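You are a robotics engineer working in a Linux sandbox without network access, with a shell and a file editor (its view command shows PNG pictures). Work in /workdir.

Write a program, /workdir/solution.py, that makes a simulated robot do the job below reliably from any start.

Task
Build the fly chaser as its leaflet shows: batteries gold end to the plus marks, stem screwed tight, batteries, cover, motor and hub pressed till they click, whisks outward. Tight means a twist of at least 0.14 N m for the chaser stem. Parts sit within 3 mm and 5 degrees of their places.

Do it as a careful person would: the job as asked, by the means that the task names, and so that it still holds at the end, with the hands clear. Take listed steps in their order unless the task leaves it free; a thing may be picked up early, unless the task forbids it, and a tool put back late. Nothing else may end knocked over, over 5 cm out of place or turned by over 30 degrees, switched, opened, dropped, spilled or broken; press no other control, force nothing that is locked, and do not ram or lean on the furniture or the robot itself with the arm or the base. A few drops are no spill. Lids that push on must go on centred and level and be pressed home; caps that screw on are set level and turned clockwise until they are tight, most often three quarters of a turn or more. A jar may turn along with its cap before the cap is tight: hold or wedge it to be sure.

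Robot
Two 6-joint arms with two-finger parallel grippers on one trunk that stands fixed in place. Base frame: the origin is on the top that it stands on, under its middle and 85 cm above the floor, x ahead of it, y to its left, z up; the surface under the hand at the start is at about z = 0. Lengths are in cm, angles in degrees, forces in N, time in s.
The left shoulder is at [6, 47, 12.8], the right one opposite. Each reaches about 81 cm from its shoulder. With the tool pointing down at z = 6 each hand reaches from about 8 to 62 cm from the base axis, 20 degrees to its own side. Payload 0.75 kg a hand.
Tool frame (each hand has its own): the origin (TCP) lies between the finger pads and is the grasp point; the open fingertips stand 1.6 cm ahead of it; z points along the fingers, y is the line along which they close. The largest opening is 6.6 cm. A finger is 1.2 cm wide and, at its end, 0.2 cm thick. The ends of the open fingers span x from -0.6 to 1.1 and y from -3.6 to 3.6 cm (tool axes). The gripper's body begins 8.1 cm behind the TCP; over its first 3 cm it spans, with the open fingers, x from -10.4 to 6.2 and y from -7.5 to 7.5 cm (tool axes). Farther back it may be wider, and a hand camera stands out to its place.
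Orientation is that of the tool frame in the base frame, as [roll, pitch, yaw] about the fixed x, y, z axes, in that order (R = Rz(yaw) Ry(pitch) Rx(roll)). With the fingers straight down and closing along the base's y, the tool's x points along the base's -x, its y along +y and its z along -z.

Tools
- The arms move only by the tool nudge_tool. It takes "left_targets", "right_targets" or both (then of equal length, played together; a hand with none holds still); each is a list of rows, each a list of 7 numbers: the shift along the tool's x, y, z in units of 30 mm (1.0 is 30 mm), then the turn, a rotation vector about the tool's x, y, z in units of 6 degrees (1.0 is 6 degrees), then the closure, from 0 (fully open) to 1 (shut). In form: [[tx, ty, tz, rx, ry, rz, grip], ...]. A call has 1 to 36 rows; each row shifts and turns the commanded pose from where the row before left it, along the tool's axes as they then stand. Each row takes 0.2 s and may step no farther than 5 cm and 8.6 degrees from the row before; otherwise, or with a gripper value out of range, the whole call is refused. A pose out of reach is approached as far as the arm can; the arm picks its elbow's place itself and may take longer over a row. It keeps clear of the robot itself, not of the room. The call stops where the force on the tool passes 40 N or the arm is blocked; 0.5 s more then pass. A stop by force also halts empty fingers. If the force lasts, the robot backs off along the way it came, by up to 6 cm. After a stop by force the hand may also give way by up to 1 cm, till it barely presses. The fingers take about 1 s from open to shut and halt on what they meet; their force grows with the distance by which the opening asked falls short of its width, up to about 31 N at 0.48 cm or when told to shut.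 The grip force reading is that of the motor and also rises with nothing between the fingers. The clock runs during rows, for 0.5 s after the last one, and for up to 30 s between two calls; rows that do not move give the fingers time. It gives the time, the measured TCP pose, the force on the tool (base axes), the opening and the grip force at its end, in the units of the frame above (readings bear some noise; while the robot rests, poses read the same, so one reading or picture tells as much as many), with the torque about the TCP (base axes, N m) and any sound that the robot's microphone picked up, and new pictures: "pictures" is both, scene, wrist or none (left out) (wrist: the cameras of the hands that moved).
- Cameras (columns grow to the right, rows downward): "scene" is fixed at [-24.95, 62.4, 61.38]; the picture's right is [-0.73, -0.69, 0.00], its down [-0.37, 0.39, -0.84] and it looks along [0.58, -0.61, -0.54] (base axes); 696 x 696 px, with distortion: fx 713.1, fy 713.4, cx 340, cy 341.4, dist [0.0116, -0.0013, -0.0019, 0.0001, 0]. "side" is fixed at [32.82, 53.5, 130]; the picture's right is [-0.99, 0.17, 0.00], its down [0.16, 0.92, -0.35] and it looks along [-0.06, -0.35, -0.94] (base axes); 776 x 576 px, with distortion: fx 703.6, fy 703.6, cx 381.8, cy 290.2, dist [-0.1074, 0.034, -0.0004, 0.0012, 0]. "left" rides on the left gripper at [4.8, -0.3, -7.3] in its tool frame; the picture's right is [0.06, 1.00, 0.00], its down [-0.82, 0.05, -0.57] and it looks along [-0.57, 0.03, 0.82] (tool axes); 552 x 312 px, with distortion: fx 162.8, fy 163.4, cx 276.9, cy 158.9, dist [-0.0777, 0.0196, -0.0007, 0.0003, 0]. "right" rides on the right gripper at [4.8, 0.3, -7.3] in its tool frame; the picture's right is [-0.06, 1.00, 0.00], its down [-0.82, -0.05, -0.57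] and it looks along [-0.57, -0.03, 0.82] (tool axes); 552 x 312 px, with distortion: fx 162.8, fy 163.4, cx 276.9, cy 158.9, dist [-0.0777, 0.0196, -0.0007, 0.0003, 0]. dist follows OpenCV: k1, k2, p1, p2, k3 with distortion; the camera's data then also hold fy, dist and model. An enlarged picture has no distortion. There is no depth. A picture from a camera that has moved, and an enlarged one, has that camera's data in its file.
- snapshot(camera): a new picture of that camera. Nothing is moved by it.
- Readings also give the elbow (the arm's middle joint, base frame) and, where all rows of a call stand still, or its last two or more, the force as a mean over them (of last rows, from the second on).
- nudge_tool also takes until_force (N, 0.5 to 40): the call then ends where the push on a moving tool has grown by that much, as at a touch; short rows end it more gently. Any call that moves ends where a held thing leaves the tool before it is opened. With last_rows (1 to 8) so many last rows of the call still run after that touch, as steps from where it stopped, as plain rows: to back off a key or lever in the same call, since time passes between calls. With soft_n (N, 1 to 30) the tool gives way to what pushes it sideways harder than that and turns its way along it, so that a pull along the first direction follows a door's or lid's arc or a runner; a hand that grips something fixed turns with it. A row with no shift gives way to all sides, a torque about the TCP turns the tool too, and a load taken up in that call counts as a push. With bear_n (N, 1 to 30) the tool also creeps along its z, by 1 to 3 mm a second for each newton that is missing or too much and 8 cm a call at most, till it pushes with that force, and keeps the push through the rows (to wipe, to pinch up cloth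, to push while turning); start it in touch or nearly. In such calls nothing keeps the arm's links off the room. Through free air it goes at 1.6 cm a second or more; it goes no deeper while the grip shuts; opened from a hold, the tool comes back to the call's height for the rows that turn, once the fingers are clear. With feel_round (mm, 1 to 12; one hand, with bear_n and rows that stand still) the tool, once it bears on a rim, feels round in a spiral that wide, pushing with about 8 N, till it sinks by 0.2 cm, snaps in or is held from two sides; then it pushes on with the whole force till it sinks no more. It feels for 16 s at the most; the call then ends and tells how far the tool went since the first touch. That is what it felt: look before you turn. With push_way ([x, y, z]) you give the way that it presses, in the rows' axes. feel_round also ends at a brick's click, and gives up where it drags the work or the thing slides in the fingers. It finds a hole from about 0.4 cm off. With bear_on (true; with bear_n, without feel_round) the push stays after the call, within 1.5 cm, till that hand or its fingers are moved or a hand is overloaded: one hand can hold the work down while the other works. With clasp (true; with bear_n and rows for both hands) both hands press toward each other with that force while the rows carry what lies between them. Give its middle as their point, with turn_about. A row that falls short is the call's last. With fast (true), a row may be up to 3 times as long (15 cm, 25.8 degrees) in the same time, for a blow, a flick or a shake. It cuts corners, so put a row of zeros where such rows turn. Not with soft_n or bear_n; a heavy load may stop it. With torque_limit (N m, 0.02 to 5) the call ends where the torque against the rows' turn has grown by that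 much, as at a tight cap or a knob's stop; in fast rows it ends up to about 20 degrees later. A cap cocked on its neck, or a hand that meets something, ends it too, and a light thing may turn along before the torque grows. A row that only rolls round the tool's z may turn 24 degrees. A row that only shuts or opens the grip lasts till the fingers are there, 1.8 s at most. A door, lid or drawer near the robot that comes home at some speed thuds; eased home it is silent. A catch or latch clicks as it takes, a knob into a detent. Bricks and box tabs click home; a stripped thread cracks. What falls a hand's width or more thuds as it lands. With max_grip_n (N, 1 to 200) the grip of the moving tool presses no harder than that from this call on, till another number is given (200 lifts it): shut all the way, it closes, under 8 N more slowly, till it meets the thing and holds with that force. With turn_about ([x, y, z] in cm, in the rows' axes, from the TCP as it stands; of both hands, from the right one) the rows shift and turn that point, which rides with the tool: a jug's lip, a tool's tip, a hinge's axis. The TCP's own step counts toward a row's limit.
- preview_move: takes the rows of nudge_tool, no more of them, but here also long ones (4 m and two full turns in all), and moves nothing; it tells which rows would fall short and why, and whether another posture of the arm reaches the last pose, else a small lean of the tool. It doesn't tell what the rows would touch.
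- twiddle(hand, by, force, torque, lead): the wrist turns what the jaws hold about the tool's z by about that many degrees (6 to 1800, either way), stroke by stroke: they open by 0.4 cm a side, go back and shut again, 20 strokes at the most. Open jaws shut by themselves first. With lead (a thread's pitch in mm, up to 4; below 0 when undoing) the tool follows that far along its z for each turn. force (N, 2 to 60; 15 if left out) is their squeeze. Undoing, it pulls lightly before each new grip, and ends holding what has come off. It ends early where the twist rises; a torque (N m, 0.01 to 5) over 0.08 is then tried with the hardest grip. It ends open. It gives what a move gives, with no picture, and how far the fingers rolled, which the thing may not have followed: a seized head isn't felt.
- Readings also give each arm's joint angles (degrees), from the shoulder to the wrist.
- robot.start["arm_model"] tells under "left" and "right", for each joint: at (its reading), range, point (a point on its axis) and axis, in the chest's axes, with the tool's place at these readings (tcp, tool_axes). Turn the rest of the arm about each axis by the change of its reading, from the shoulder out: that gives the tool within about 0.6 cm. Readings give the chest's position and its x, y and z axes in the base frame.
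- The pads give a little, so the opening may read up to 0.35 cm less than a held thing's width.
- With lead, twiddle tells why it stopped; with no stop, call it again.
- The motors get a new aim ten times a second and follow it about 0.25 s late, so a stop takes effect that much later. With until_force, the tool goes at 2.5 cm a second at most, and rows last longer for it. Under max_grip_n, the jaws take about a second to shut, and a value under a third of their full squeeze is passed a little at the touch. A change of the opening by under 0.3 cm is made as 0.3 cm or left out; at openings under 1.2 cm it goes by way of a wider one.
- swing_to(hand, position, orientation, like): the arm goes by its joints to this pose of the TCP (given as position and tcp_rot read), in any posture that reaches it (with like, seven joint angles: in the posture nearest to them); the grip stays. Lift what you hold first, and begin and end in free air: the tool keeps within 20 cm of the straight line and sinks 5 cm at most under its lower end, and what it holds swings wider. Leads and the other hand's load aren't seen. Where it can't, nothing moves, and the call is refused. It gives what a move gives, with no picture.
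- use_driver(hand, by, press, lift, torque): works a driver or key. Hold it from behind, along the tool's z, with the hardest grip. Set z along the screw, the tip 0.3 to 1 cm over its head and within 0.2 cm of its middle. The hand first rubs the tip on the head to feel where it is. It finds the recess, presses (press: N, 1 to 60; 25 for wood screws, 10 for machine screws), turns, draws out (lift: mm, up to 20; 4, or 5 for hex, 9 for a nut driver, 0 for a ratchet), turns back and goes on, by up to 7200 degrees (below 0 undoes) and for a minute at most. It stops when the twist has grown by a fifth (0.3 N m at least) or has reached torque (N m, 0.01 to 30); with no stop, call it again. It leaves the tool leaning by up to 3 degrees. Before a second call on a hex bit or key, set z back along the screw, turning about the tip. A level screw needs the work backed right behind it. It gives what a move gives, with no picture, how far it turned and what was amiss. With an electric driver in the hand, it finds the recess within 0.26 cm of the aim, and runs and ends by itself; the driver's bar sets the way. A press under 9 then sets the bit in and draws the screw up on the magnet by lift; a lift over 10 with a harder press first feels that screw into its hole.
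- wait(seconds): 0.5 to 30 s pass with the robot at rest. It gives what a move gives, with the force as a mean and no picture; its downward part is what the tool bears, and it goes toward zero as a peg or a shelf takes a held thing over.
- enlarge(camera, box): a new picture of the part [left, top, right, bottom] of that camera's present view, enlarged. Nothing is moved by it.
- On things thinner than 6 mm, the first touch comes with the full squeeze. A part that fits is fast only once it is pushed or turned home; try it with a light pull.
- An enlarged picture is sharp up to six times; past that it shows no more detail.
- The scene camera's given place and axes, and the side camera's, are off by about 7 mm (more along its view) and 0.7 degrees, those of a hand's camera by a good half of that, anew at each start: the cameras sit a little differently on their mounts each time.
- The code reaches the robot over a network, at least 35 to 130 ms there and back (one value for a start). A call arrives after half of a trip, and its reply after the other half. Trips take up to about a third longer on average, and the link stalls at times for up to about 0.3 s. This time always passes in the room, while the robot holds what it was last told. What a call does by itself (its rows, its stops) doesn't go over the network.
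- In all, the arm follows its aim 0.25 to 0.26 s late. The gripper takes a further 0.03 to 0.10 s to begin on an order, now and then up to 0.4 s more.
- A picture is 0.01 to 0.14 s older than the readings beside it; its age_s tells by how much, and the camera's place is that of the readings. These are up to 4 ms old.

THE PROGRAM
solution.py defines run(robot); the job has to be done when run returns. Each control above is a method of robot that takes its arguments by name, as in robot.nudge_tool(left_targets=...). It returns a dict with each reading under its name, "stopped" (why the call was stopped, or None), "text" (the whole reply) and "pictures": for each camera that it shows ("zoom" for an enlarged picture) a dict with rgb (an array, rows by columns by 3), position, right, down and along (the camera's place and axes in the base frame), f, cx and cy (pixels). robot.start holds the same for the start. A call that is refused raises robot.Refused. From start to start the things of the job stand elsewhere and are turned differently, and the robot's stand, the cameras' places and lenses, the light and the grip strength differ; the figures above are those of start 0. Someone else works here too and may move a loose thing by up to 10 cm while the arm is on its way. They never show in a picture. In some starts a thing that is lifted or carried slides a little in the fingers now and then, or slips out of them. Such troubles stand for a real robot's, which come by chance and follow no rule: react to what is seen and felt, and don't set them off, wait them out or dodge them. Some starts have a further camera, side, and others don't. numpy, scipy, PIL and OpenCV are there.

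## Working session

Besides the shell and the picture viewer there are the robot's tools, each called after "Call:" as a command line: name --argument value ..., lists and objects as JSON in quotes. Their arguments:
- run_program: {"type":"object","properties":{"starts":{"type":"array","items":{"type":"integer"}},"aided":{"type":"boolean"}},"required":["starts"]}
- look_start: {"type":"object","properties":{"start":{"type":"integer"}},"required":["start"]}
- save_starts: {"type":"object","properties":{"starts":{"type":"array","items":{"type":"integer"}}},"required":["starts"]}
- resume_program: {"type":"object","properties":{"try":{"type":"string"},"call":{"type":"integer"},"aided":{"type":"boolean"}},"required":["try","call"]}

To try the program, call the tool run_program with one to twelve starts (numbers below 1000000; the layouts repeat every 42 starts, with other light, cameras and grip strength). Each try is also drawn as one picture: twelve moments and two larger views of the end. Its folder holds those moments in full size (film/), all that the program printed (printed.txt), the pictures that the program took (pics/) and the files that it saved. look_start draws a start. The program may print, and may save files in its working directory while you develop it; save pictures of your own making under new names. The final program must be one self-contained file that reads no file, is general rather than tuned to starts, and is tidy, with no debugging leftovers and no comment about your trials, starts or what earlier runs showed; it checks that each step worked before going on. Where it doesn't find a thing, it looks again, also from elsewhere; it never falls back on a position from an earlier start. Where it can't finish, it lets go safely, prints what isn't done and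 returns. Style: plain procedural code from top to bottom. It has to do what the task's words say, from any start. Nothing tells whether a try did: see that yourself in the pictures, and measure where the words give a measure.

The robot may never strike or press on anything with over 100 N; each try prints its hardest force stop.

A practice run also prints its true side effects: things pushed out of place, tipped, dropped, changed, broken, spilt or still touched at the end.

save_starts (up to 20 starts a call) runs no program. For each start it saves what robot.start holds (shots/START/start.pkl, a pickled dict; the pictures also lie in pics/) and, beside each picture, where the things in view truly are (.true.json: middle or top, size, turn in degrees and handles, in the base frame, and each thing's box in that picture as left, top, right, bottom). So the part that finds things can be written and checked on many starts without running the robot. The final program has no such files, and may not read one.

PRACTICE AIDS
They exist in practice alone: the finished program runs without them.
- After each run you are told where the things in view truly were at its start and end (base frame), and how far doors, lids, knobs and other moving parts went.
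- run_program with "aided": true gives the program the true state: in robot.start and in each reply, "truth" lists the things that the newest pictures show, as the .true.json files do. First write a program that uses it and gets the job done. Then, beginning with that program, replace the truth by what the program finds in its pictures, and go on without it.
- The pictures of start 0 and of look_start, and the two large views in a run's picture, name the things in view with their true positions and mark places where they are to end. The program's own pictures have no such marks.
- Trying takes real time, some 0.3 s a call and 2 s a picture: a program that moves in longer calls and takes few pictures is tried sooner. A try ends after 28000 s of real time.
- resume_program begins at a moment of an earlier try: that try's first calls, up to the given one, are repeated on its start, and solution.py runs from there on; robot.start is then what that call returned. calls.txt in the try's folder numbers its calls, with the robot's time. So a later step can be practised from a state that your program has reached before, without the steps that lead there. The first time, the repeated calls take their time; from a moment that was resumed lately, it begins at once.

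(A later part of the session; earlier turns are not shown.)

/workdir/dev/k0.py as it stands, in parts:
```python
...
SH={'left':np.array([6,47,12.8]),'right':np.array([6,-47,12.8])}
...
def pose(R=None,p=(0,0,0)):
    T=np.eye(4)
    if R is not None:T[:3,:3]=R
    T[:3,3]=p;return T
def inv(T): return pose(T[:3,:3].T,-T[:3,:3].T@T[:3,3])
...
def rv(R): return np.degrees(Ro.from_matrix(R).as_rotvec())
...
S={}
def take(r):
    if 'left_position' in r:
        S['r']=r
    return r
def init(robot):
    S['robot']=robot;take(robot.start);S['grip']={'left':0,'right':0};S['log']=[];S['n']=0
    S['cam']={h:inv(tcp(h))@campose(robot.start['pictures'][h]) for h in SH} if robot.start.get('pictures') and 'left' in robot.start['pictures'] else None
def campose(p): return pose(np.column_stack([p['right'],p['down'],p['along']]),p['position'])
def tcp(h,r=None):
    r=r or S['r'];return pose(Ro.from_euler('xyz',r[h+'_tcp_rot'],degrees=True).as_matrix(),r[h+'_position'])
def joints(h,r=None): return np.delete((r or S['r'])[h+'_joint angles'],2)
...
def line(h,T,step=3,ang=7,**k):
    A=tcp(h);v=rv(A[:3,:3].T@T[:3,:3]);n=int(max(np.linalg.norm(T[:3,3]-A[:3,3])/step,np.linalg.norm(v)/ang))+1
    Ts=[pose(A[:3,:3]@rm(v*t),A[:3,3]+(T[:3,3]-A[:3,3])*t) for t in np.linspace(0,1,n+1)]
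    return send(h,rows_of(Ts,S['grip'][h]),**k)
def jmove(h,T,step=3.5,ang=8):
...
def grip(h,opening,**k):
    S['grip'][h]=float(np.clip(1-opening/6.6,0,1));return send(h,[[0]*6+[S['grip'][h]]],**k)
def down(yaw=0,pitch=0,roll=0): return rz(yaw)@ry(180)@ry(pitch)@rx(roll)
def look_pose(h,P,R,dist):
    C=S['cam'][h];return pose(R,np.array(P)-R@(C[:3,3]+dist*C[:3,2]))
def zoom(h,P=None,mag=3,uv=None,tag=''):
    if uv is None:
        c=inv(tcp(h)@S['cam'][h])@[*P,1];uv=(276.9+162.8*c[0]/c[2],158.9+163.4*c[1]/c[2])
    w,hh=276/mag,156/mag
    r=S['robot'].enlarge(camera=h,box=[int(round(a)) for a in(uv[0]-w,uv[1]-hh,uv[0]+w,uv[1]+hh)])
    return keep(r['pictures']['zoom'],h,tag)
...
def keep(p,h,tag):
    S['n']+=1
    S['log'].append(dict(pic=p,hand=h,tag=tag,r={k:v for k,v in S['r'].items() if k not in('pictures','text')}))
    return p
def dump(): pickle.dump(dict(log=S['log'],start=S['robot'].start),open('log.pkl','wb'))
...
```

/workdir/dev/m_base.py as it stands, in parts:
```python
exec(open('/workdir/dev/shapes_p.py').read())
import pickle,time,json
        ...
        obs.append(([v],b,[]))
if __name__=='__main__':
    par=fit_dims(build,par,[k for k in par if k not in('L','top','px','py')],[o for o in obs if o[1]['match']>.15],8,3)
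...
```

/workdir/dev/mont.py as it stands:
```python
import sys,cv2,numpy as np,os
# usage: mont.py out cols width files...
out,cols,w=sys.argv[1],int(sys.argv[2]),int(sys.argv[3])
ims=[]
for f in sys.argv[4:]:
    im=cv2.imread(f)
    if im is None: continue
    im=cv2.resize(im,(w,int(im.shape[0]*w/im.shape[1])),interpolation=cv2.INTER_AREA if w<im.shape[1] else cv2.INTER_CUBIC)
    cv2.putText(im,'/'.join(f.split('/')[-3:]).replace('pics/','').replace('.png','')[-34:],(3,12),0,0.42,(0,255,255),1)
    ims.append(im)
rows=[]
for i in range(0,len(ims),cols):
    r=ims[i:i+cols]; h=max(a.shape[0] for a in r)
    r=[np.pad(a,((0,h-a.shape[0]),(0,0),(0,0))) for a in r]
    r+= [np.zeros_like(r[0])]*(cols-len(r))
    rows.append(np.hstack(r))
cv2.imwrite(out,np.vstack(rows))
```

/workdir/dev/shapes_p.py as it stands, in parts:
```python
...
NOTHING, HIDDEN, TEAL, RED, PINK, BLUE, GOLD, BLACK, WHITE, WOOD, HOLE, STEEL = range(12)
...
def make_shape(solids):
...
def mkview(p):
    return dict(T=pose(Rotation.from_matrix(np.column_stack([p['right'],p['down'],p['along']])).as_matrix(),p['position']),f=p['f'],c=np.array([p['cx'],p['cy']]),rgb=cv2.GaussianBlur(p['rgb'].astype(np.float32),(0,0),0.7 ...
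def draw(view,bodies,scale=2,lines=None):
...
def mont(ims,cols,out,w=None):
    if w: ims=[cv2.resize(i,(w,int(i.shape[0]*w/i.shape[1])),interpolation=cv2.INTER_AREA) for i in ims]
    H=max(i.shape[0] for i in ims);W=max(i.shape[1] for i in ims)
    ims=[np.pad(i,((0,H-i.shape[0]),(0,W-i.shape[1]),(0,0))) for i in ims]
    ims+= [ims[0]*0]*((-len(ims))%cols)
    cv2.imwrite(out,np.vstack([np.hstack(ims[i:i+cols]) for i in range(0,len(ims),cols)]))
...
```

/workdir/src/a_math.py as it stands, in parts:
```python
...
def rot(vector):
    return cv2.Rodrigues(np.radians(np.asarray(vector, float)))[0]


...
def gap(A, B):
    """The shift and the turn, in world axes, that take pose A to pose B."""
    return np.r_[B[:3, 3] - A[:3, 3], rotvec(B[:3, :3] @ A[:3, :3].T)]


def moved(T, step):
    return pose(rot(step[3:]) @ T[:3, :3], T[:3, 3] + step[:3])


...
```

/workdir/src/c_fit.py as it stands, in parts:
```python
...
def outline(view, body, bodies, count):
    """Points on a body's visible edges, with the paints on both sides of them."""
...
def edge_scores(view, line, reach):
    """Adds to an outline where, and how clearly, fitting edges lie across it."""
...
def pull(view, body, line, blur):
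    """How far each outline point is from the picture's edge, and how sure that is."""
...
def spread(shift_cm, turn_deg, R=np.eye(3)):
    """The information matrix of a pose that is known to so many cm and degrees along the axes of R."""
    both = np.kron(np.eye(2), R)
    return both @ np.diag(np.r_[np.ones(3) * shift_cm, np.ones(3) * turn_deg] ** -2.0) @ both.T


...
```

View /tmp/m.png

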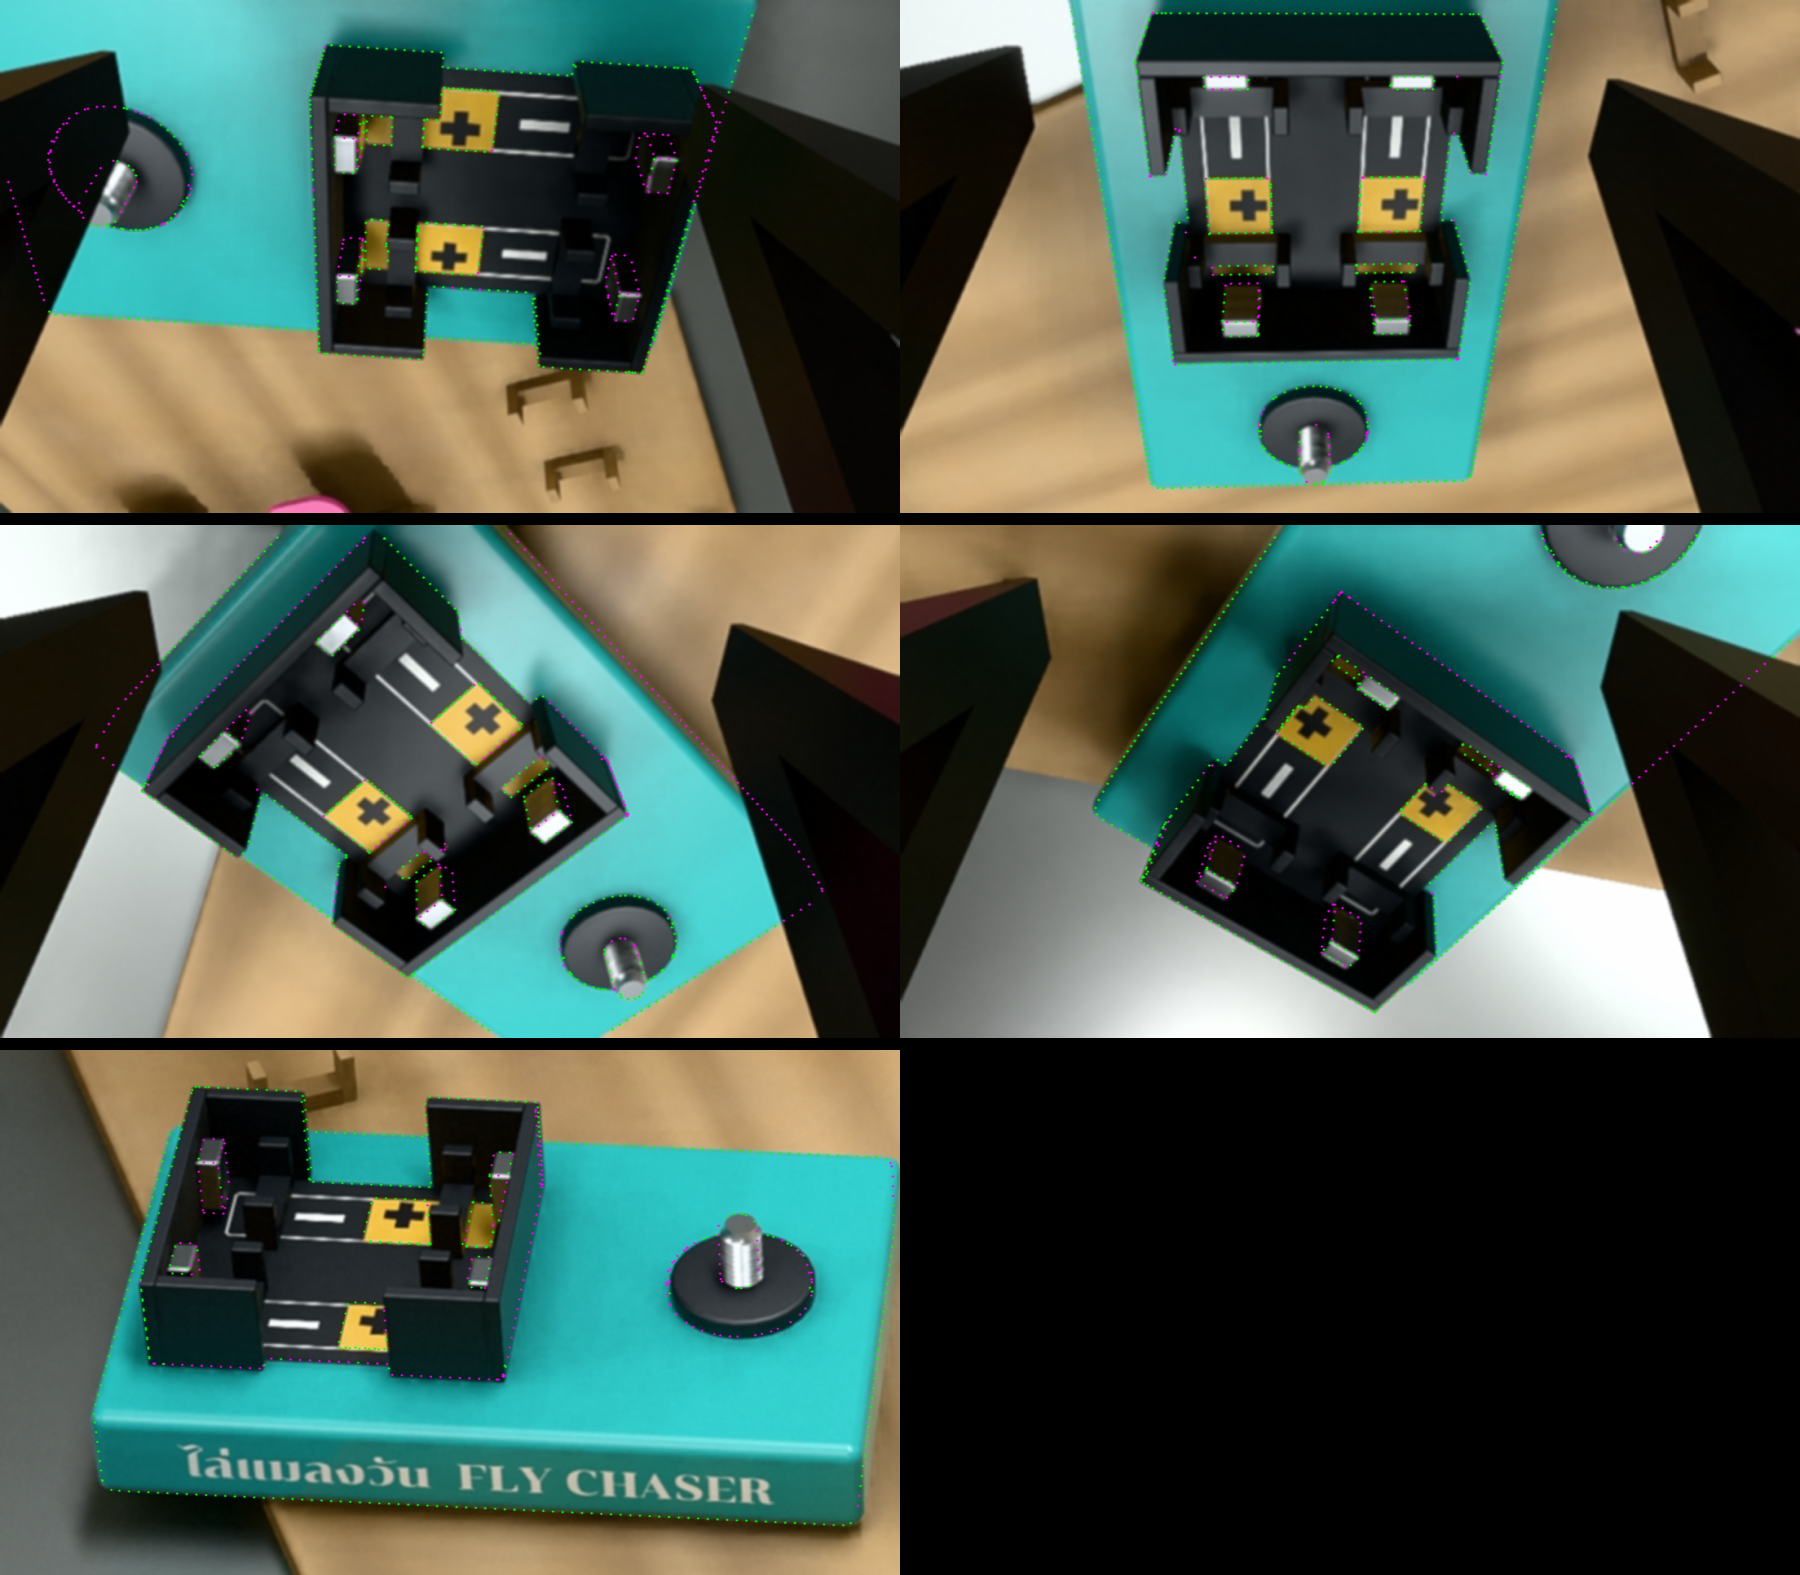

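```bash
cd /workdir; cat > solution.py <<'E'
import sys; sys.path.insert(0,'/workdir/dev')
from k0 import *
def tour(h,P,tag,views,mags):
    for yaw,pitch,dist in views:
        T=look_pose(h,P,down(yaw,pitch),dist)
        if T[2,3]<P[2]+4: continue
        if jmove(h,T) is None: continue
        take(S['robot'].wait(seconds=0.5))
        for m in mags: zoom(h,P,m,tag=tag)
def up(h,d=10): line(h,pose(tcp(h)[:3,:3],tcp(h)[:3,3]+[0,0,d]))
def fixed(cam,P,half,tag):
    p=S['robot'].start['pictures'][cam];c=inv(campose(p))@[*P,1];u=np.array([p['cx']+p['f']*c[0]/c[2],p['cy']+p['f']*c[1]/c[2]]);w=half*p['f']/c[2]
    keep(S['robot'].enlarge(camera=cam,box=[int(a) for a in(*(u-w),*(u+w))])['pictures']['zoom'],cam,tag)
def run(robot):
    init(robot)
    T={t['name']:t for t in robot.start['truth']}
    jmove('right',pose(down(0),[28,-35,28]))
    for h in('left','right'):
        jmove(h,pose(down(0,15),[20,25 if h=='left' else -28,14]))
        for o in(6.6,5,3.4,2.2,1.4,0.6,0):
            grip(h,o); take(robot.wait(seconds=.5)); zoom(h,uv=(276,140),mag=2.2,tag='finger'); zoom(h,uv=(276,156),mag=1,tag='fingerw')
        grip(h,6.6)
    h='left'
    jmove(h,pose(down(0),[24,15,26]))
    for yaw in(0,-45,-90,-135,60):
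        jmove(h,pose(down(yaw),[24,15,26])); take(robot.wait(seconds=.5))
        fixed('scene',tcp(h)[:3,3]+[0,0,9],15,'gripper');fixed('scene',tcp(h)[:3,3]+[0,0,3],7,'tips')
    h='left'
    P=np.array(T['battery cover']['centre'])
    tour(h,P,'cover',[(-50,0,19),(-50,-20,20),(-90,0,19),(-90,-20,20),(-130,0,19),(-130,-20,20)],[3])
    up(h,14)
    P=np.array(T['chaser stem']['centre'])
    for yaw in(-60,-110):
        jmove(h,pose(down(yaw),P+[0,0,12]));take(robot.wait(seconds=.5)); zoom(h,P+[0,0,2],3,tag='stem');zoom(h,P+[0,0,6],6,tag='stem')
    fixed('scene',P,9,'stem')
    jmove(h,pose(down(-60,-30),P+[-6,10,7]));take(robot.wait(seconds=.5)); zoom(h,P,1.8,tag='stem');zoom(h,P+[0,0,6],5,tag='stem')
    dump()
E
```

```text
(no output)
```

Call:
run_program --starts '[2]' --aided true

```text
start 2: the program ran to its end; ended at 85 s after 112 calls; force stops 0; side effects: none; picture: runs/009_start2/film.png
truly, at the start (base frame, cm): fly chaser base middle [25.8, 20.7, 2.9], turned -24.0 degrees; pink fly whisk middle [31.5, 37.4, 2.4], turned -89.0 degrees; pink fly whisk middle [38.0, 37.5, 2.4], turned -89.0 degrees; chaser battery middle [22.8, 46.2, 1.5], turned 43.0 degrees; chaser battery middle [22.0, 39.7, 1.5], turned -120.0 degrees; battery cover middle [26.2, 0.4, 2.8], turned -89.0 degrees; chaser stem middle [37.7, 1.2, 7.5], turned 91.0 degrees; motor head middle [43.6, 10.3, 2.4], turned -117.0 degrees; red rotor hub middle [29.4, -7.0, 1.6], turned 36.0 degrees; impulse bag sealer film dial middle [49.9, -49.5, 5.6], turned to 0.0 degrees (shut 0.0, open 90.0); wafer rolls bag middle [31.9, -38.9, 1.3]; impulse bag sealer press arm middle [55.0, -31.4, 13.2], turned to -24.0 degrees (shut -24.0, open 0.0); impulse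 bag sealer middle [50.0, -35.0, 4.3], turned -90.0 degrees; ribbon reel middle [47.0, -65.0, 1.1], turned 90.0 degrees; market dial scale pan middle [56.8, 38.8, 20.3], slid to 0.0 (shut 0.0, open 1.6); cookie can lid middle [26.5, 53.5, 0.2], turned 90.0 degrees
truly, at the end (base frame, cm): fly chaser base middle [25.8, 20.7, 2.9], turned -24.0 degrees; pink fly whisk middle [31.5, 37.4, 2.4], turned -89.0 degrees; pink fly whisk middle [38.0, 37.5, 2.4], turned -89.0 degrees; chaser battery middle [22.8, 46.2, 1.5], turned 43.0 degrees; chaser battery middle [22.0, 39.7, 1.5], turned -120.0 degrees; battery cover middle [26.2, 0.4, 2.8], turned -89.0 degrees; chaser stem middle [37.7, 1.2, 7.5], turned 91.0 degrees; motor head middle [43.6, 10.3, 2.4], turned -117.0 degrees; red rotor hub middle [29.4, -7.0, 1.6], turned 36.0 degrees; small parts board middle [31.9, 16.0, 1.6], turned -89.0 degrees; order card middle [28.0, -22.0, 0.0], turned -90.0 degrees; wafer rolls bag middle [31.9, -38.9, 1.3]; fly chaser leaflet middle [58.0, 5.5, 13.3], turned -90.0 degrees; impulse bag sealer press arm middle [55.0, -31.4, 13.2], turned to -24.0 degrees (shut -24.0, open 0.0); impulse bag sealer middle [50.0, -35.0, 4.3], turned -90.0 degrees; impulse bag sealer film dial middle [49.9, -49.5, 5.6], turned to 0.0 degrees (shut 0.0, open 90.0)
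truly, parts that move: impulse bag sealer film dial turns from 0 (shut) to 90 (open) degrees: 0 at the start, 0 to 0 on the way, 0 at the end; impulse bag sealer press arm turns from -24 (shut) to 0 (open) degrees: -24 at the start, -24 to -24 on the way, -24 at the end; market dial scale pan slides from 0 (shut) to 16 (open) mm: 0 at the start, 0 to 0 on the way, 0 at the end
no ik
no ik
```

```bash
cd /workdir; R=$(ls -d runs/* | tail -1); echo $R; ls $R/pics/*zoom.png | wc -l; python3 dev/mont.py /tmp/m.png 4 400 $(ls $R/pics/*zoom.png | sed -n '1p;2p;7p;8p;9p;10p;13p;14p;29,36p;39,52p')
```

```text
runs/009_start2
51
```

View /tmp/m.png

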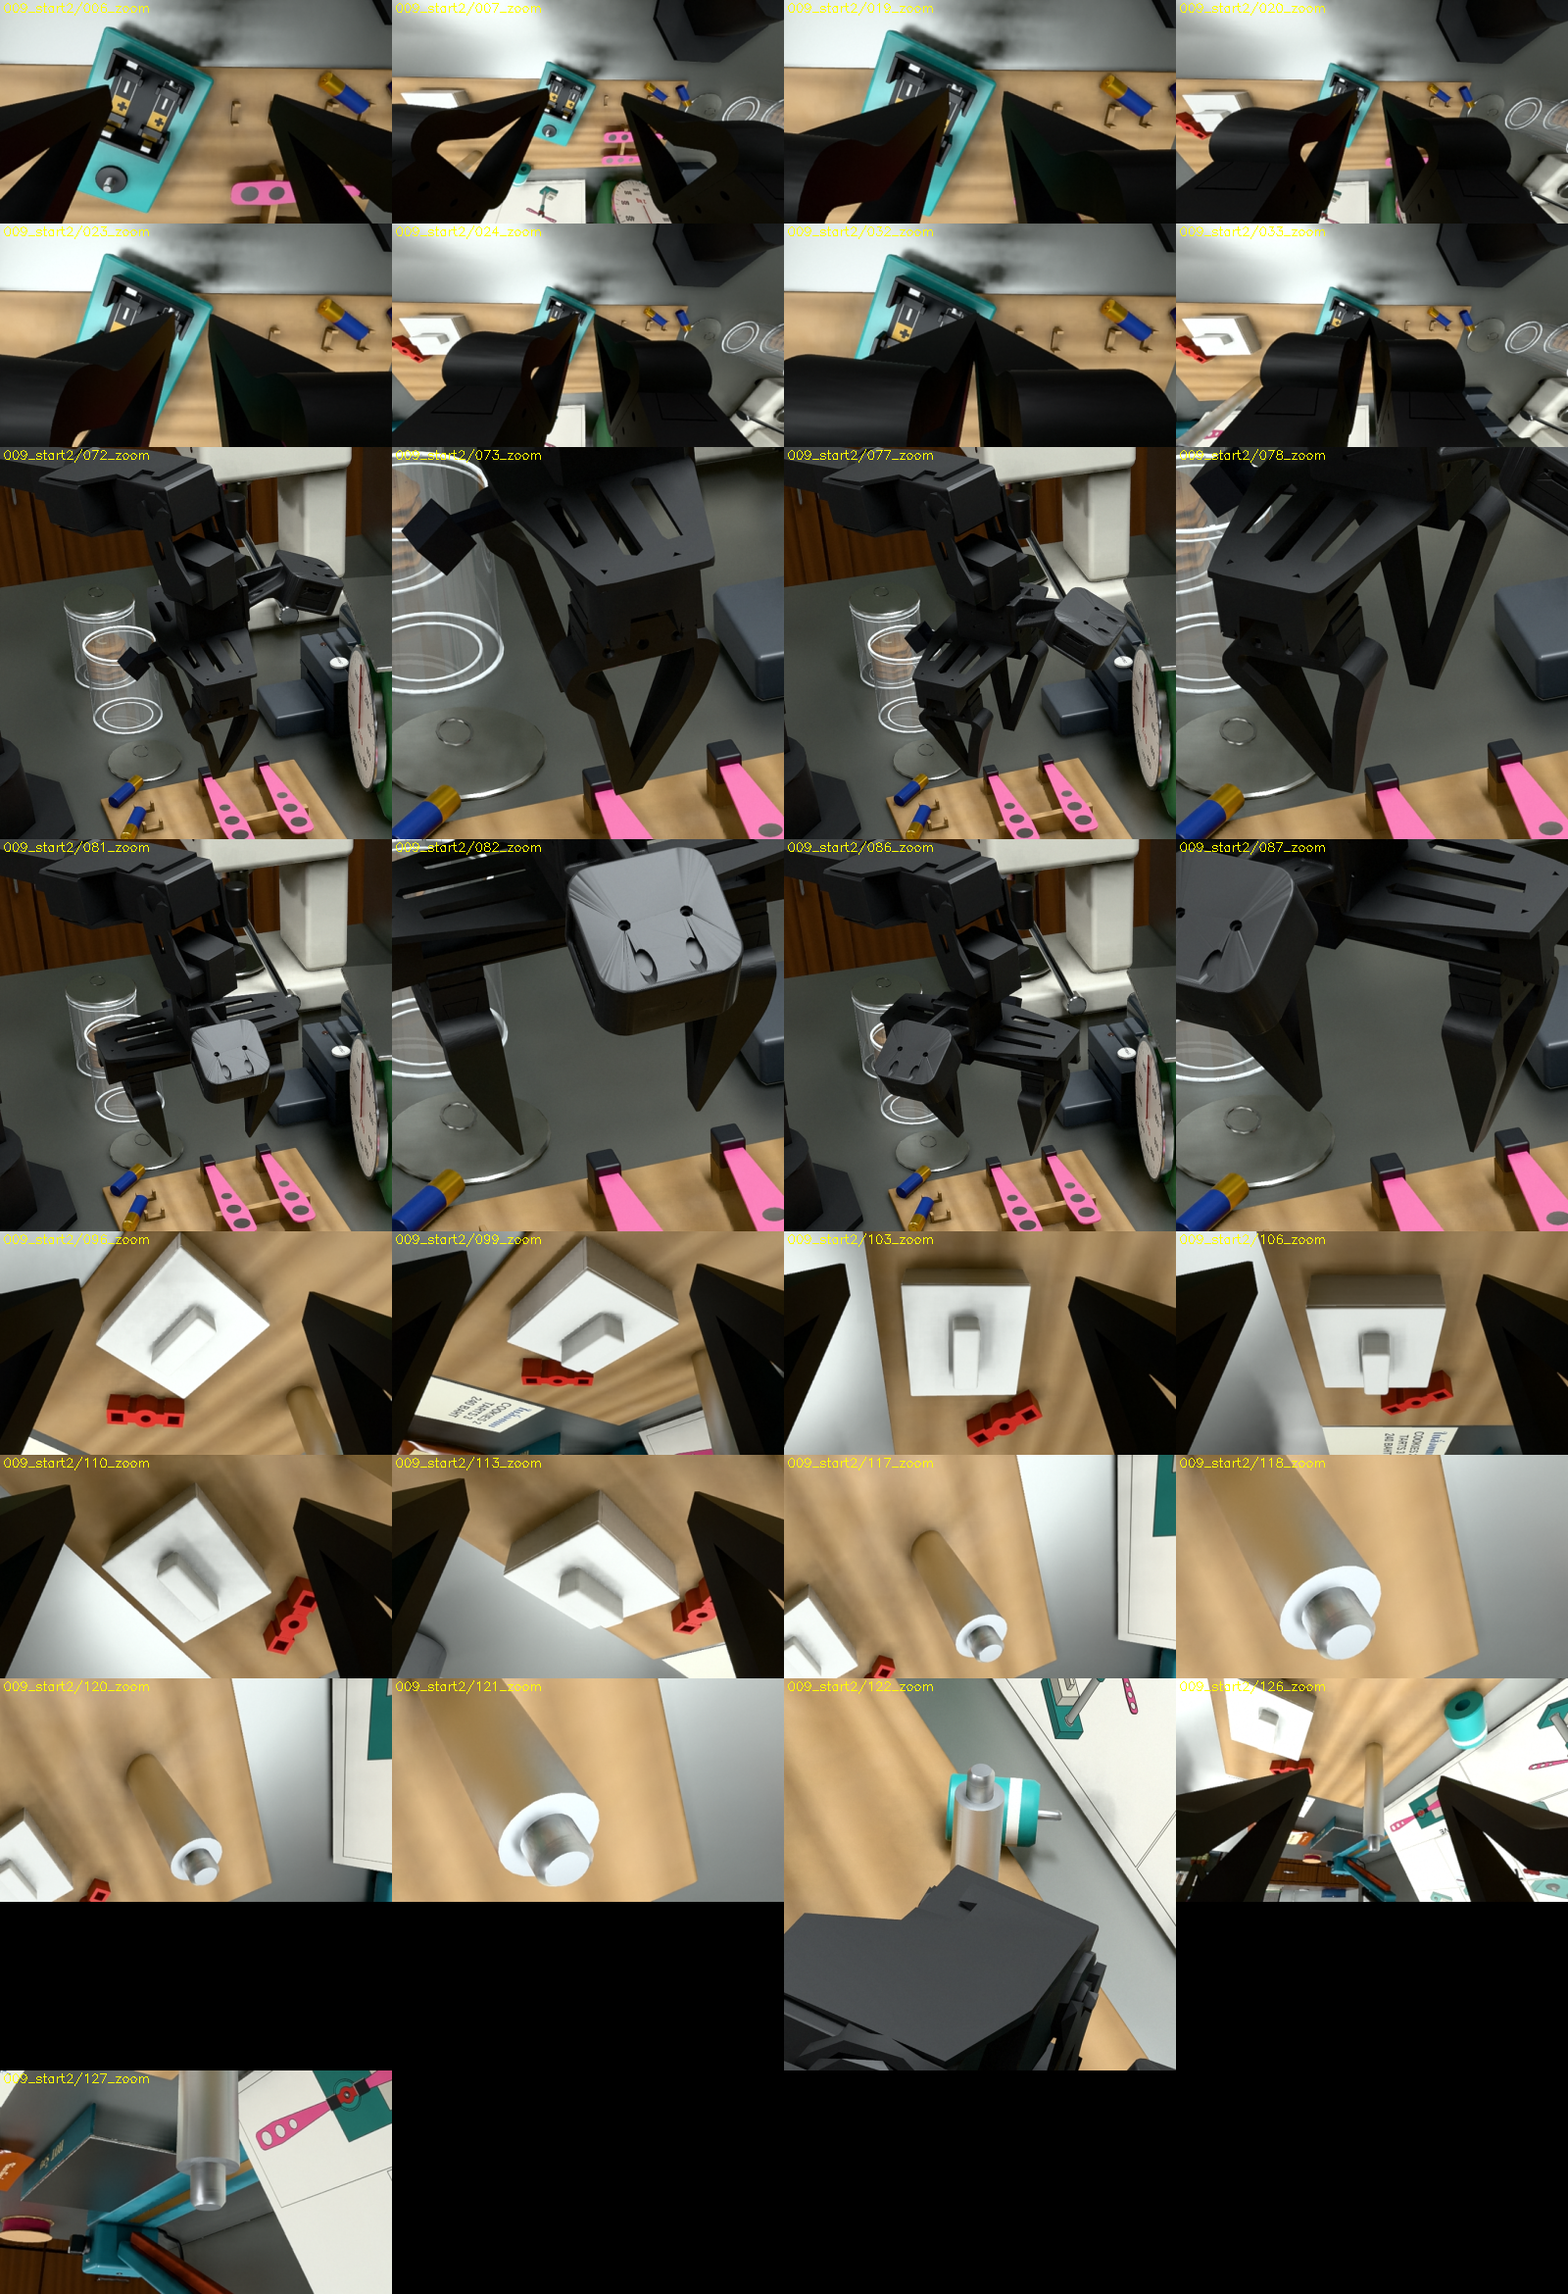

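```bash
cd /workdir; R=runs/009_start2; python3 - <<'E'
import cv2,numpy as np
ims=[]
for n in('073','082','091','092','006','019','032','020'):
    import glob
    f=glob.glob(f'/workdir/runs/009_start2/pics/{n}_zoom.png')
    if not f: continue
    im=cv2.imread(f[0]);im=(255*(im/255)**.5).astype('u1');ims.append(cv2.resize(im,(800,int(800*im.shape[0]/im.shape[1])),interpolation=cv2.INTER_CUBIC))
print(len(ims))
cv2.imwrite('/tmp/m.png',np.vstack([np.hstack(ims[i:i+2]) for i in (0,len(ims)-4,len(ims)-2)]))
E
```

```text
8
```

View /tmp/m.png

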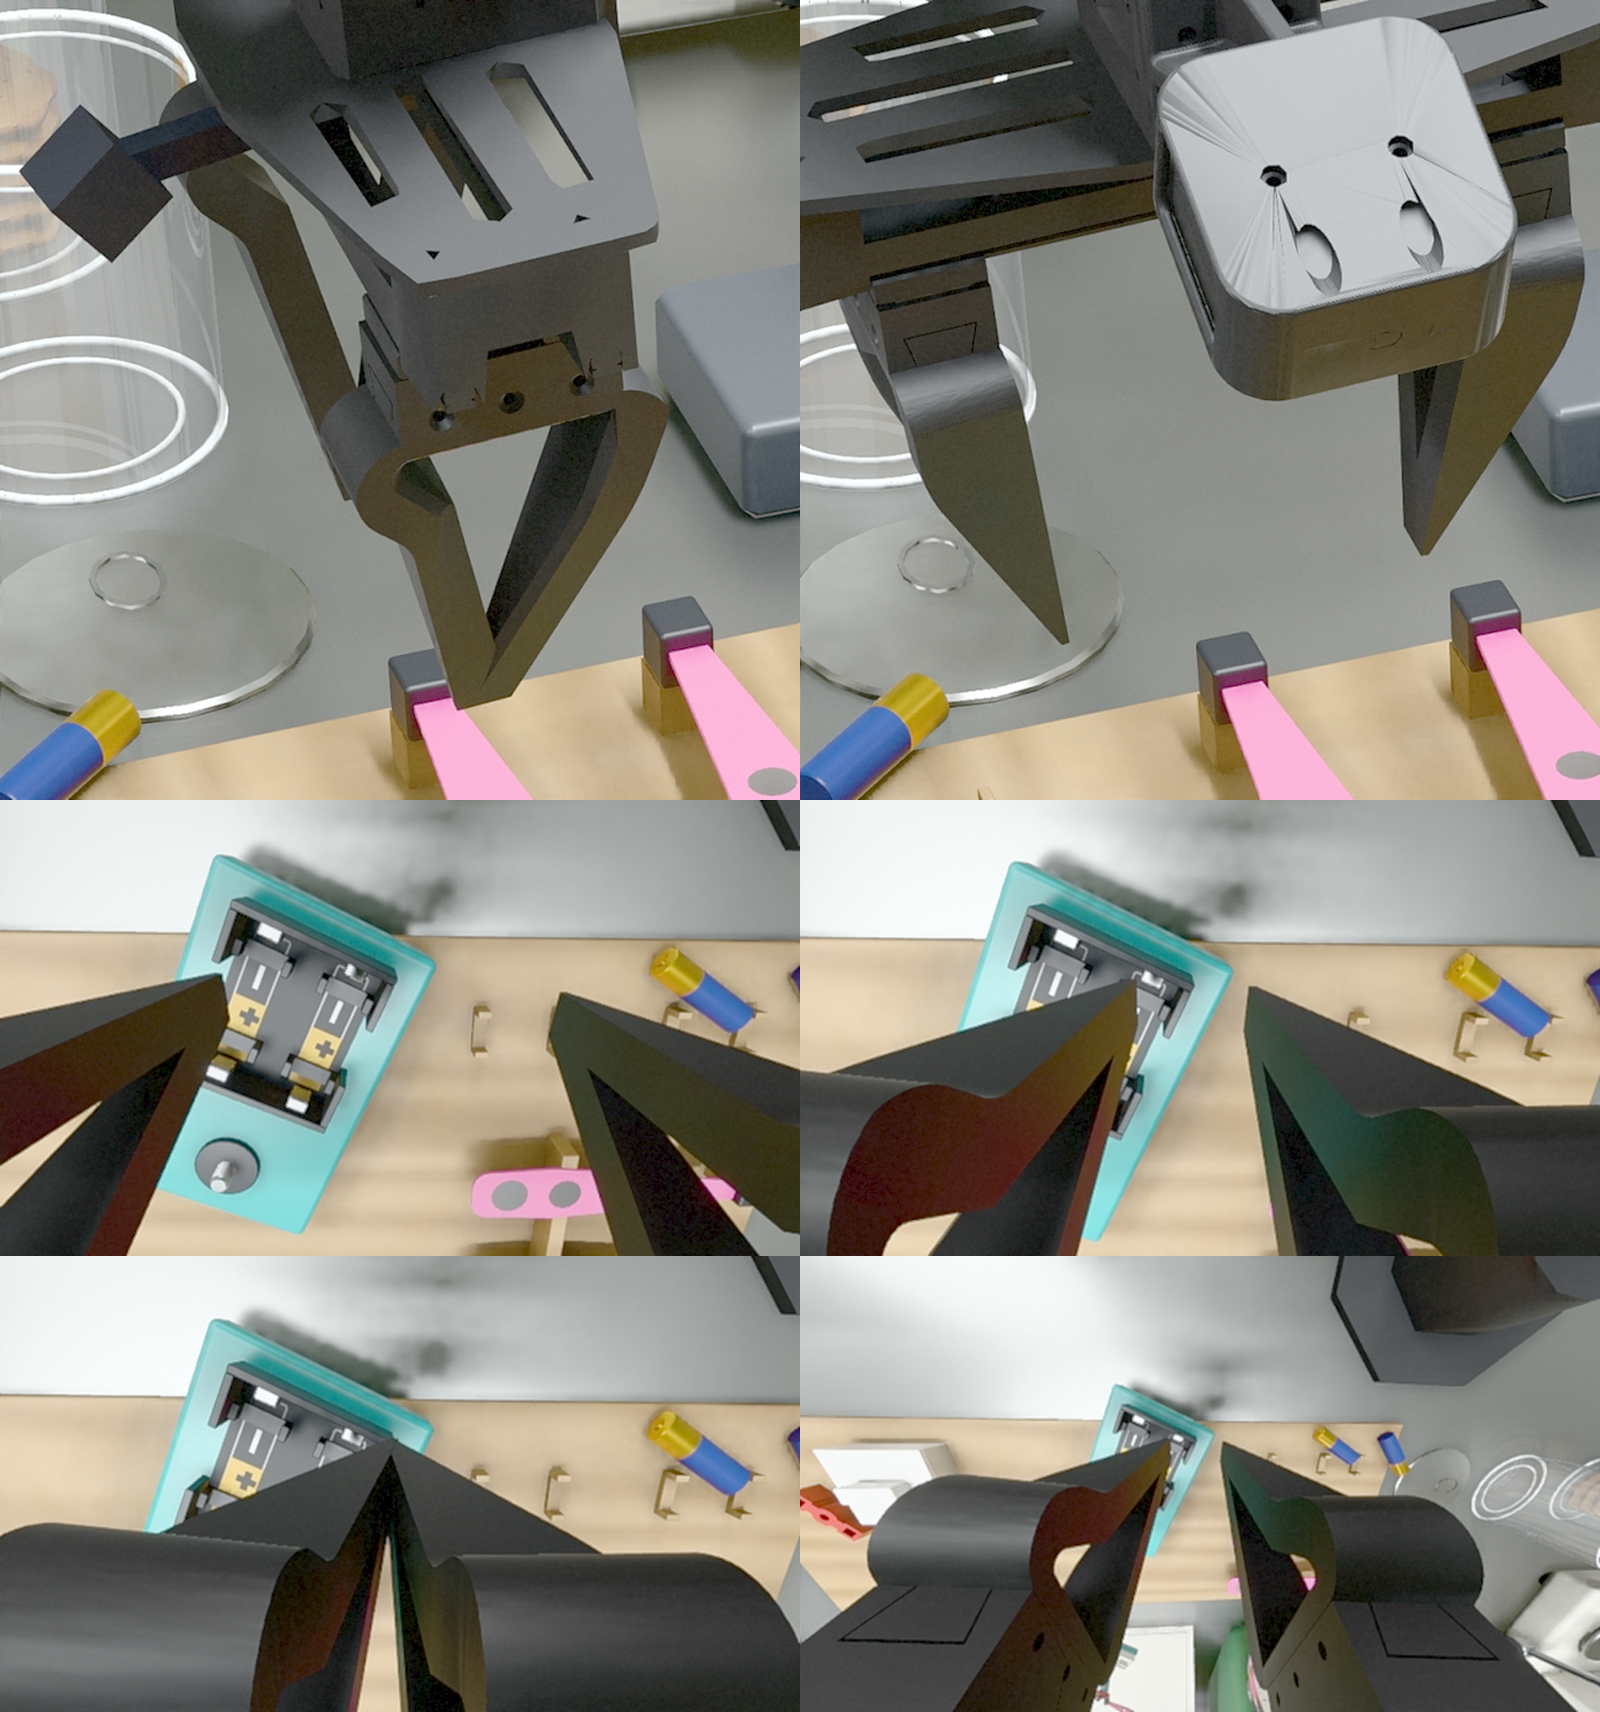

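```bash
cd /workdir; cat > /tmp/a.py <<'E'
import sys; sys.path.insert(0,'/workdir/dev')
from k0 import *
for run in('007_start2','008_start10'):
  D=pickle.load(open(f'/workdir/runs/{run}/log.pkl','rb'))
  for h in SH:
    C=inv(tcp(h,D['start']))@campose(D['start']['pictures'][h]);print('start',C[:3,3],rv(C[:3,:3]))
  for e in D['log'][::7]:
    C=inv(tcp(e['hand'],e['r']))@campose(e['pic']);print(e['hand'],C[:3,3],rv(C[:3,:3]),joints(e['hand'],e['r']))
E
python3 /tmp/a.py
```

```text
start [ 4.79 -0.19 -7.4 ] [-28.06 -26.49  83.48]
start [ 4.88  0.22 -7.36] [-26.86 -28.64  90.06]
left [ 4.85 -0.21 -7.33] [-27.97 -26.55  83.58] [ 46.3  17.2  91.1  12.9 104.4  22.7]
left [ 4.86 -0.34 -7.34] [-28.11 -26.51  83.5 ] [ 67.7   9.9 101.2 -24.7  94.2 -42.5]
left [ 4.68 -0.23 -7.39] [-27.97 -26.39  83.53] [ 62.2   4.9 103.1  -0.2  72.1 127.7]
left [ 4.76 -0.19 -7.38] [-28.01 -26.46  83.52] [ 65.2  -6.2 121.1  -0.3  64.8  85.5]
left [ 4.85 -0.35 -7.37] [-28.24 -26.45  83.55] [ 47.8 -10.7 126.5   0.   64.2 -67. ]
left [ 4.84 -0.35 -7.39] [-28.25 -26.42  83.54] [ 25.5   2.1 117.3  22.6  61.8 -98.4]
left [ 4.78 -0.18 -7.37] [-28.01 -26.47  83.45] [ 26.9 -21.2 135.3  -0.2  66.1  27.7]
left [ 4.78 -0.2  -7.38] [-28.08 -26.44  83.5 ] [ 17.2 -44.1 157.2  -7.7  47.7  21.7]
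start [ 4.69 -0.21 -7.41] [-27.96 -26.49  83.6 ]
start [ 4.88  0.35 -7.35] [-26.7  -28.59  90.17]
right [ 4.88  0.35 -7.34] [-26.73 -28.55  90.18] [ 68.  -11.9 136.   -0.2  55.6  68. ]
right [ 4.85  0.22 -7.39] [-26.81 -28.68  90.17] [ 80.1   7.  117.2 -13.4  71.6 145.7]
right [ 4.89  0.35 -7.36] [-26.76 -28.61  90.19] [ 50.1   9.1 104.4   0.4  66.3  49.9]
right [ 4.79  0.41 -7.38] [-26.78 -28.46  90.22] [ 43.1   5.7 109.9   0.4  64.2 -17.4]
left [ 4.71 -0.2  -7.39] [-27.93 -26.5   83.61] [34.9 27.9 76.  10.5 98.4 34.2]
left [ 4.77 -0.18 -7.39] [-28.11 -26.58  83.56] [  9.7   1.7 125.5  23.5  42.1 -66.1]
left [ 4.7  -0.23 -7.37] [-28.01 -26.5   83.58] [ 49.3 -10.7 124.6  -0.8  65.1  50.6]
left [ 4.69 -0.19 -7.37] [-27.98 -26.52  83.64] [ 37.4 -13.7 135.9   0.4  57.8  37. ]
left [ 4.66 -0.3  -7.36] [-27.94 -26.42  83.61] [ 40.4  -8.5 131.2   0.   57.6  90.2]
```

```bash
cd /workdir; cat > dev/m_finger.py <<'E'
exec(open('/workdir/dev/shapes_p.py').read())
import pickle,time,json
D=pickle.load(open('/workdir/runs/009_start2/log.pkl','rb'));L=D['log']
def tcp(h,r): return pose(Rotation.from_euler('xyz',r[h+'_tcp_rot'],degrees=True).as_matrix(),r[h+'_position'])
MOUNT={'left':pose(rot([-28.05,-26.48,83.54]),(4.77,-.27,-7.37)),'right':pose(rot([-26.78,-28.58,90.17]),(4.8,.27,-7.37))}
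def undist(p):
    K=np.array([[p['f'],0,p['cx']],[0,p['fy'],p['cy']],[0,0,1]]);K2=K.copy();K2[1,1]=p['f']
    return {**p,'rgb':cv2.undistort(p['rgb'],K,p['dist'],None,K2)}
par=dict(xa=-.4,xb=.8,za=1.6,zb=1.6,y0=0,t=.2,xc=-2.2,xd=1.8,yi=.25,yo=2.2,yj=.25,yp=2.2)
def finger(p,o):
    g=type('P',(),p); s=[]
    for k in(-1,1):
        c=np.array([(g.xa,g.y0,g.za),(g.xa,g.y0+g.t,g.za),(g.xb,g.y0,g.zb),(g.xb,g.y0+g.t,g.zb),(g.xc,g.yj,-3),(g.xc,g.yp,-3),(g.xd,g.yi,-3),(g.xd,g.yo,-3)])
        s.append((BLACK,(c+[0,o/2,0])*[1,k,1]))
    return s
if __name__=='__main__':
  # joint fit: one mount per hand/start, shape shared
  from scipy.optimize import least_squares
  groups=[]
  for h in('left','right'):
    groups.append([h,[(mkview(e['pic']),e['r'][h+'_opening']) for e in L if e['tag']=='finger' and e['hand']==h],MOUNT[h].copy()])
  for s in range(3,42):
    st=pickle.load(open(f'/workdir/shots/{s}/start.pkl','rb'))
    for h in('left','right'): groups.append([h,[(mkview(undist(st['pictures'][h])),st[h+'_opening'])],MOUNT[h].copy()])
  keys=list(par); info=spread(.3,.4)
  for it in range(14):
    H=np.eye(len(keys))/.5**2;g=np.zeros(len(keys));back=[];ms=[]
    for G in groups:
        h,vs,M=G;Js=[];es=[];ws=[]
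        for v,o in vs:
            v['T']=M; sh=make_shape(finger(par,o));b=dict(shape=sh,T=np.eye(4))
            l=outline(v,b,[b],300)
            k=l['local'][:,2]>-2.3
            l={a:c[k] for a,c in l.items()}
            sc=v['f']/360
            edge_scores(v,l,int(6+24*sc*(it<6)));e,w,sl,wd=pull(v,b,l,max(1,14*sc*.72**it))
            dP=[(np.concatenate([c for _,c in finger({**par,k:par[k]+1e-3},o)])-sh['points'])/1e-3 for k in keys]
            E=sh['edges'][l['edge']];t=l['part'][:,None]
            Jp=np.column_stack([np.sum((d[E[:,0]]*(1-t)+d[E[:,1]]*t)*sl,1) for d in dP])
            Js.append(np.c_[-sl,-np.radians(np.cross(wd-M[:3,3],sl)),Jp]);es.append(e);ws.append(w);ms.append(w.mean())
        J=np.vstack(Js);e=np.concatenate(es);w=np.concatenate(ws)/6
        A=J.T@(J*w[:,None]);bb=J.T@(e*w);A[:6,:6]+=info;bb[:6]+=info@gap(M,MOUNT[h]);Ai=np.linalg.inv(A[:6,:6])
        H+=A[6:,6:]-A[6:,:6]@Ai@A[:6,6:];g+=bb[6:]-A[6:,:6]@Ai@bb[:6];back.append((G,Ai,A[:6,6:],bb[:6]))
    s=np.linalg.solve(H,g)
    for k,d in zip(keys,s):par[k]+=d
    for G,Ai,B,bb in back:G[2]=moved(G[2],Ai@(bb-B@s))
    print(np.mean(ms),np.round(ms[:14],1))
  print({k:round(float(v),3) for k,v in par.items()},np.sqrt(np.diag(np.linalg.inv(H))))
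  for h in MOUNT:
    d=np.array([gap(MOUNT[h],G[2]) for G in groups if G[0]==h]);print(h,d.mean(0),d.std(0),d[0])
  ims=[]
  for G in groups[:2]:
    for v,o in G[1][::3]:
        v['T']=G[2];ims.append(draw(v,[dict(shape=make_shape(finger(par,o)),T=np.eye(4),used=True)]))
  mont(ims,2,'/tmp/m.png',800)
E
python3 dev/m_finger.py
```

```text
0.6599659014053406 [0.7 0.7 0.7 0.7 0.7 0.7 0.7 0.6 0.6 0.6 0.6 0.6 0.6 0.7]
0.7347034639059882 [0.8 0.7 0.8 0.8 0.8 0.8 0.7 0.8 0.8 0.8 0.8 0.8 0.8 0.8]
0.7288738355018848 [0.8 0.7 0.8 0.7 0.8 0.7 0.7 0.8 0.8 0.8 0.8 0.8 0.8 0.7]
0.732224194056636 [0.8 0.8 0.8 0.7 0.7 0.7 0.7 0.8 0.8 0.8 0.8 0.8 0.8 0.7]
0.7244935290119997 [0.8 0.7 0.8 0.7 0.7 0.7 0.6 0.8 0.8 0.8 0.8 0.8 0.8 0.7]
0.7176400483282851 [0.8 0.8 0.7 0.7 0.7 0.7 0.6 0.8 0.8 0.8 0.8 0.8 0.8 0.7]
0.7128369305472605 [0.8 0.7 0.7 0.7 0.7 0.7 0.6 0.8 0.8 0.8 0.8 0.8 0.7 0.6]
0.7092288681984013 [0.8 0.7 0.7 0.7 0.7 0.7 0.5 0.8 0.8 0.8 0.8 0.8 0.7 0.5]
0.708545663185845 [0.8 0.7 0.7 0.7 0.7 0.7 0.4 0.8 0.8 0.8 0.8 0.8 0.7 0.5]
0.7083159180666406 [0.8 0.7 0.7 0.7 0.7 0.7 0.4 0.8 0.8 0.8 0.8 0.8 0.7 0.5]
0.708554358218339 [0.8 0.7 0.7 0.7 0.7 0.7 0.4 0.8 0.8 0.8 0.8 0.8 0.7 0.4]
0.709959835459393 [0.8 0.7 0.7 0.7 0.7 0.7 0.4 0.8 0.8 0.8 0.8 0.8 0.7 0.4]
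0.7089704198076553 [0.8 0.7 0.7 0.7 0.7 0.7 0.4 0.8 0.8 0.8 0.8 0.8 0.7 0.4]
0.7101467885653941 [0.8 0.7 0.7 0.7 0.7 0.7 0.4 0.8 0.8 0.8 0.8 0.8 0.7 0.4]
{'xa': -0.112, 'xb': 0.911, 'za': 1.534, 'zb': 1.542, 'y0': -0.006, 't': 0.002, 'xc': -1.768, 'xd': 1.807, 'yi': 2.055, 'yo': 2.056, 'yj': 0.452, 'yp': 2.2} [0.04 0.04 0.05 0.05 0.01 0.02 0.05 0.04 0.06 0.06 0.01 0.5 ]
left [ 0.02  0.04 -0.01 -0.05 -0.    0.06] [0.29 0.21 0.27 0.11 0.08 0.16] [-0.07  0.31 -0.16  0.15  0.04  0.26]
right [-0.02  0.    0.01 -0.04  0.    0.07] [0.29 0.26 0.34 0.12 0.08 0.18] [-0.24 -0.48  0.09 -0.39  0.36  0.09]
```

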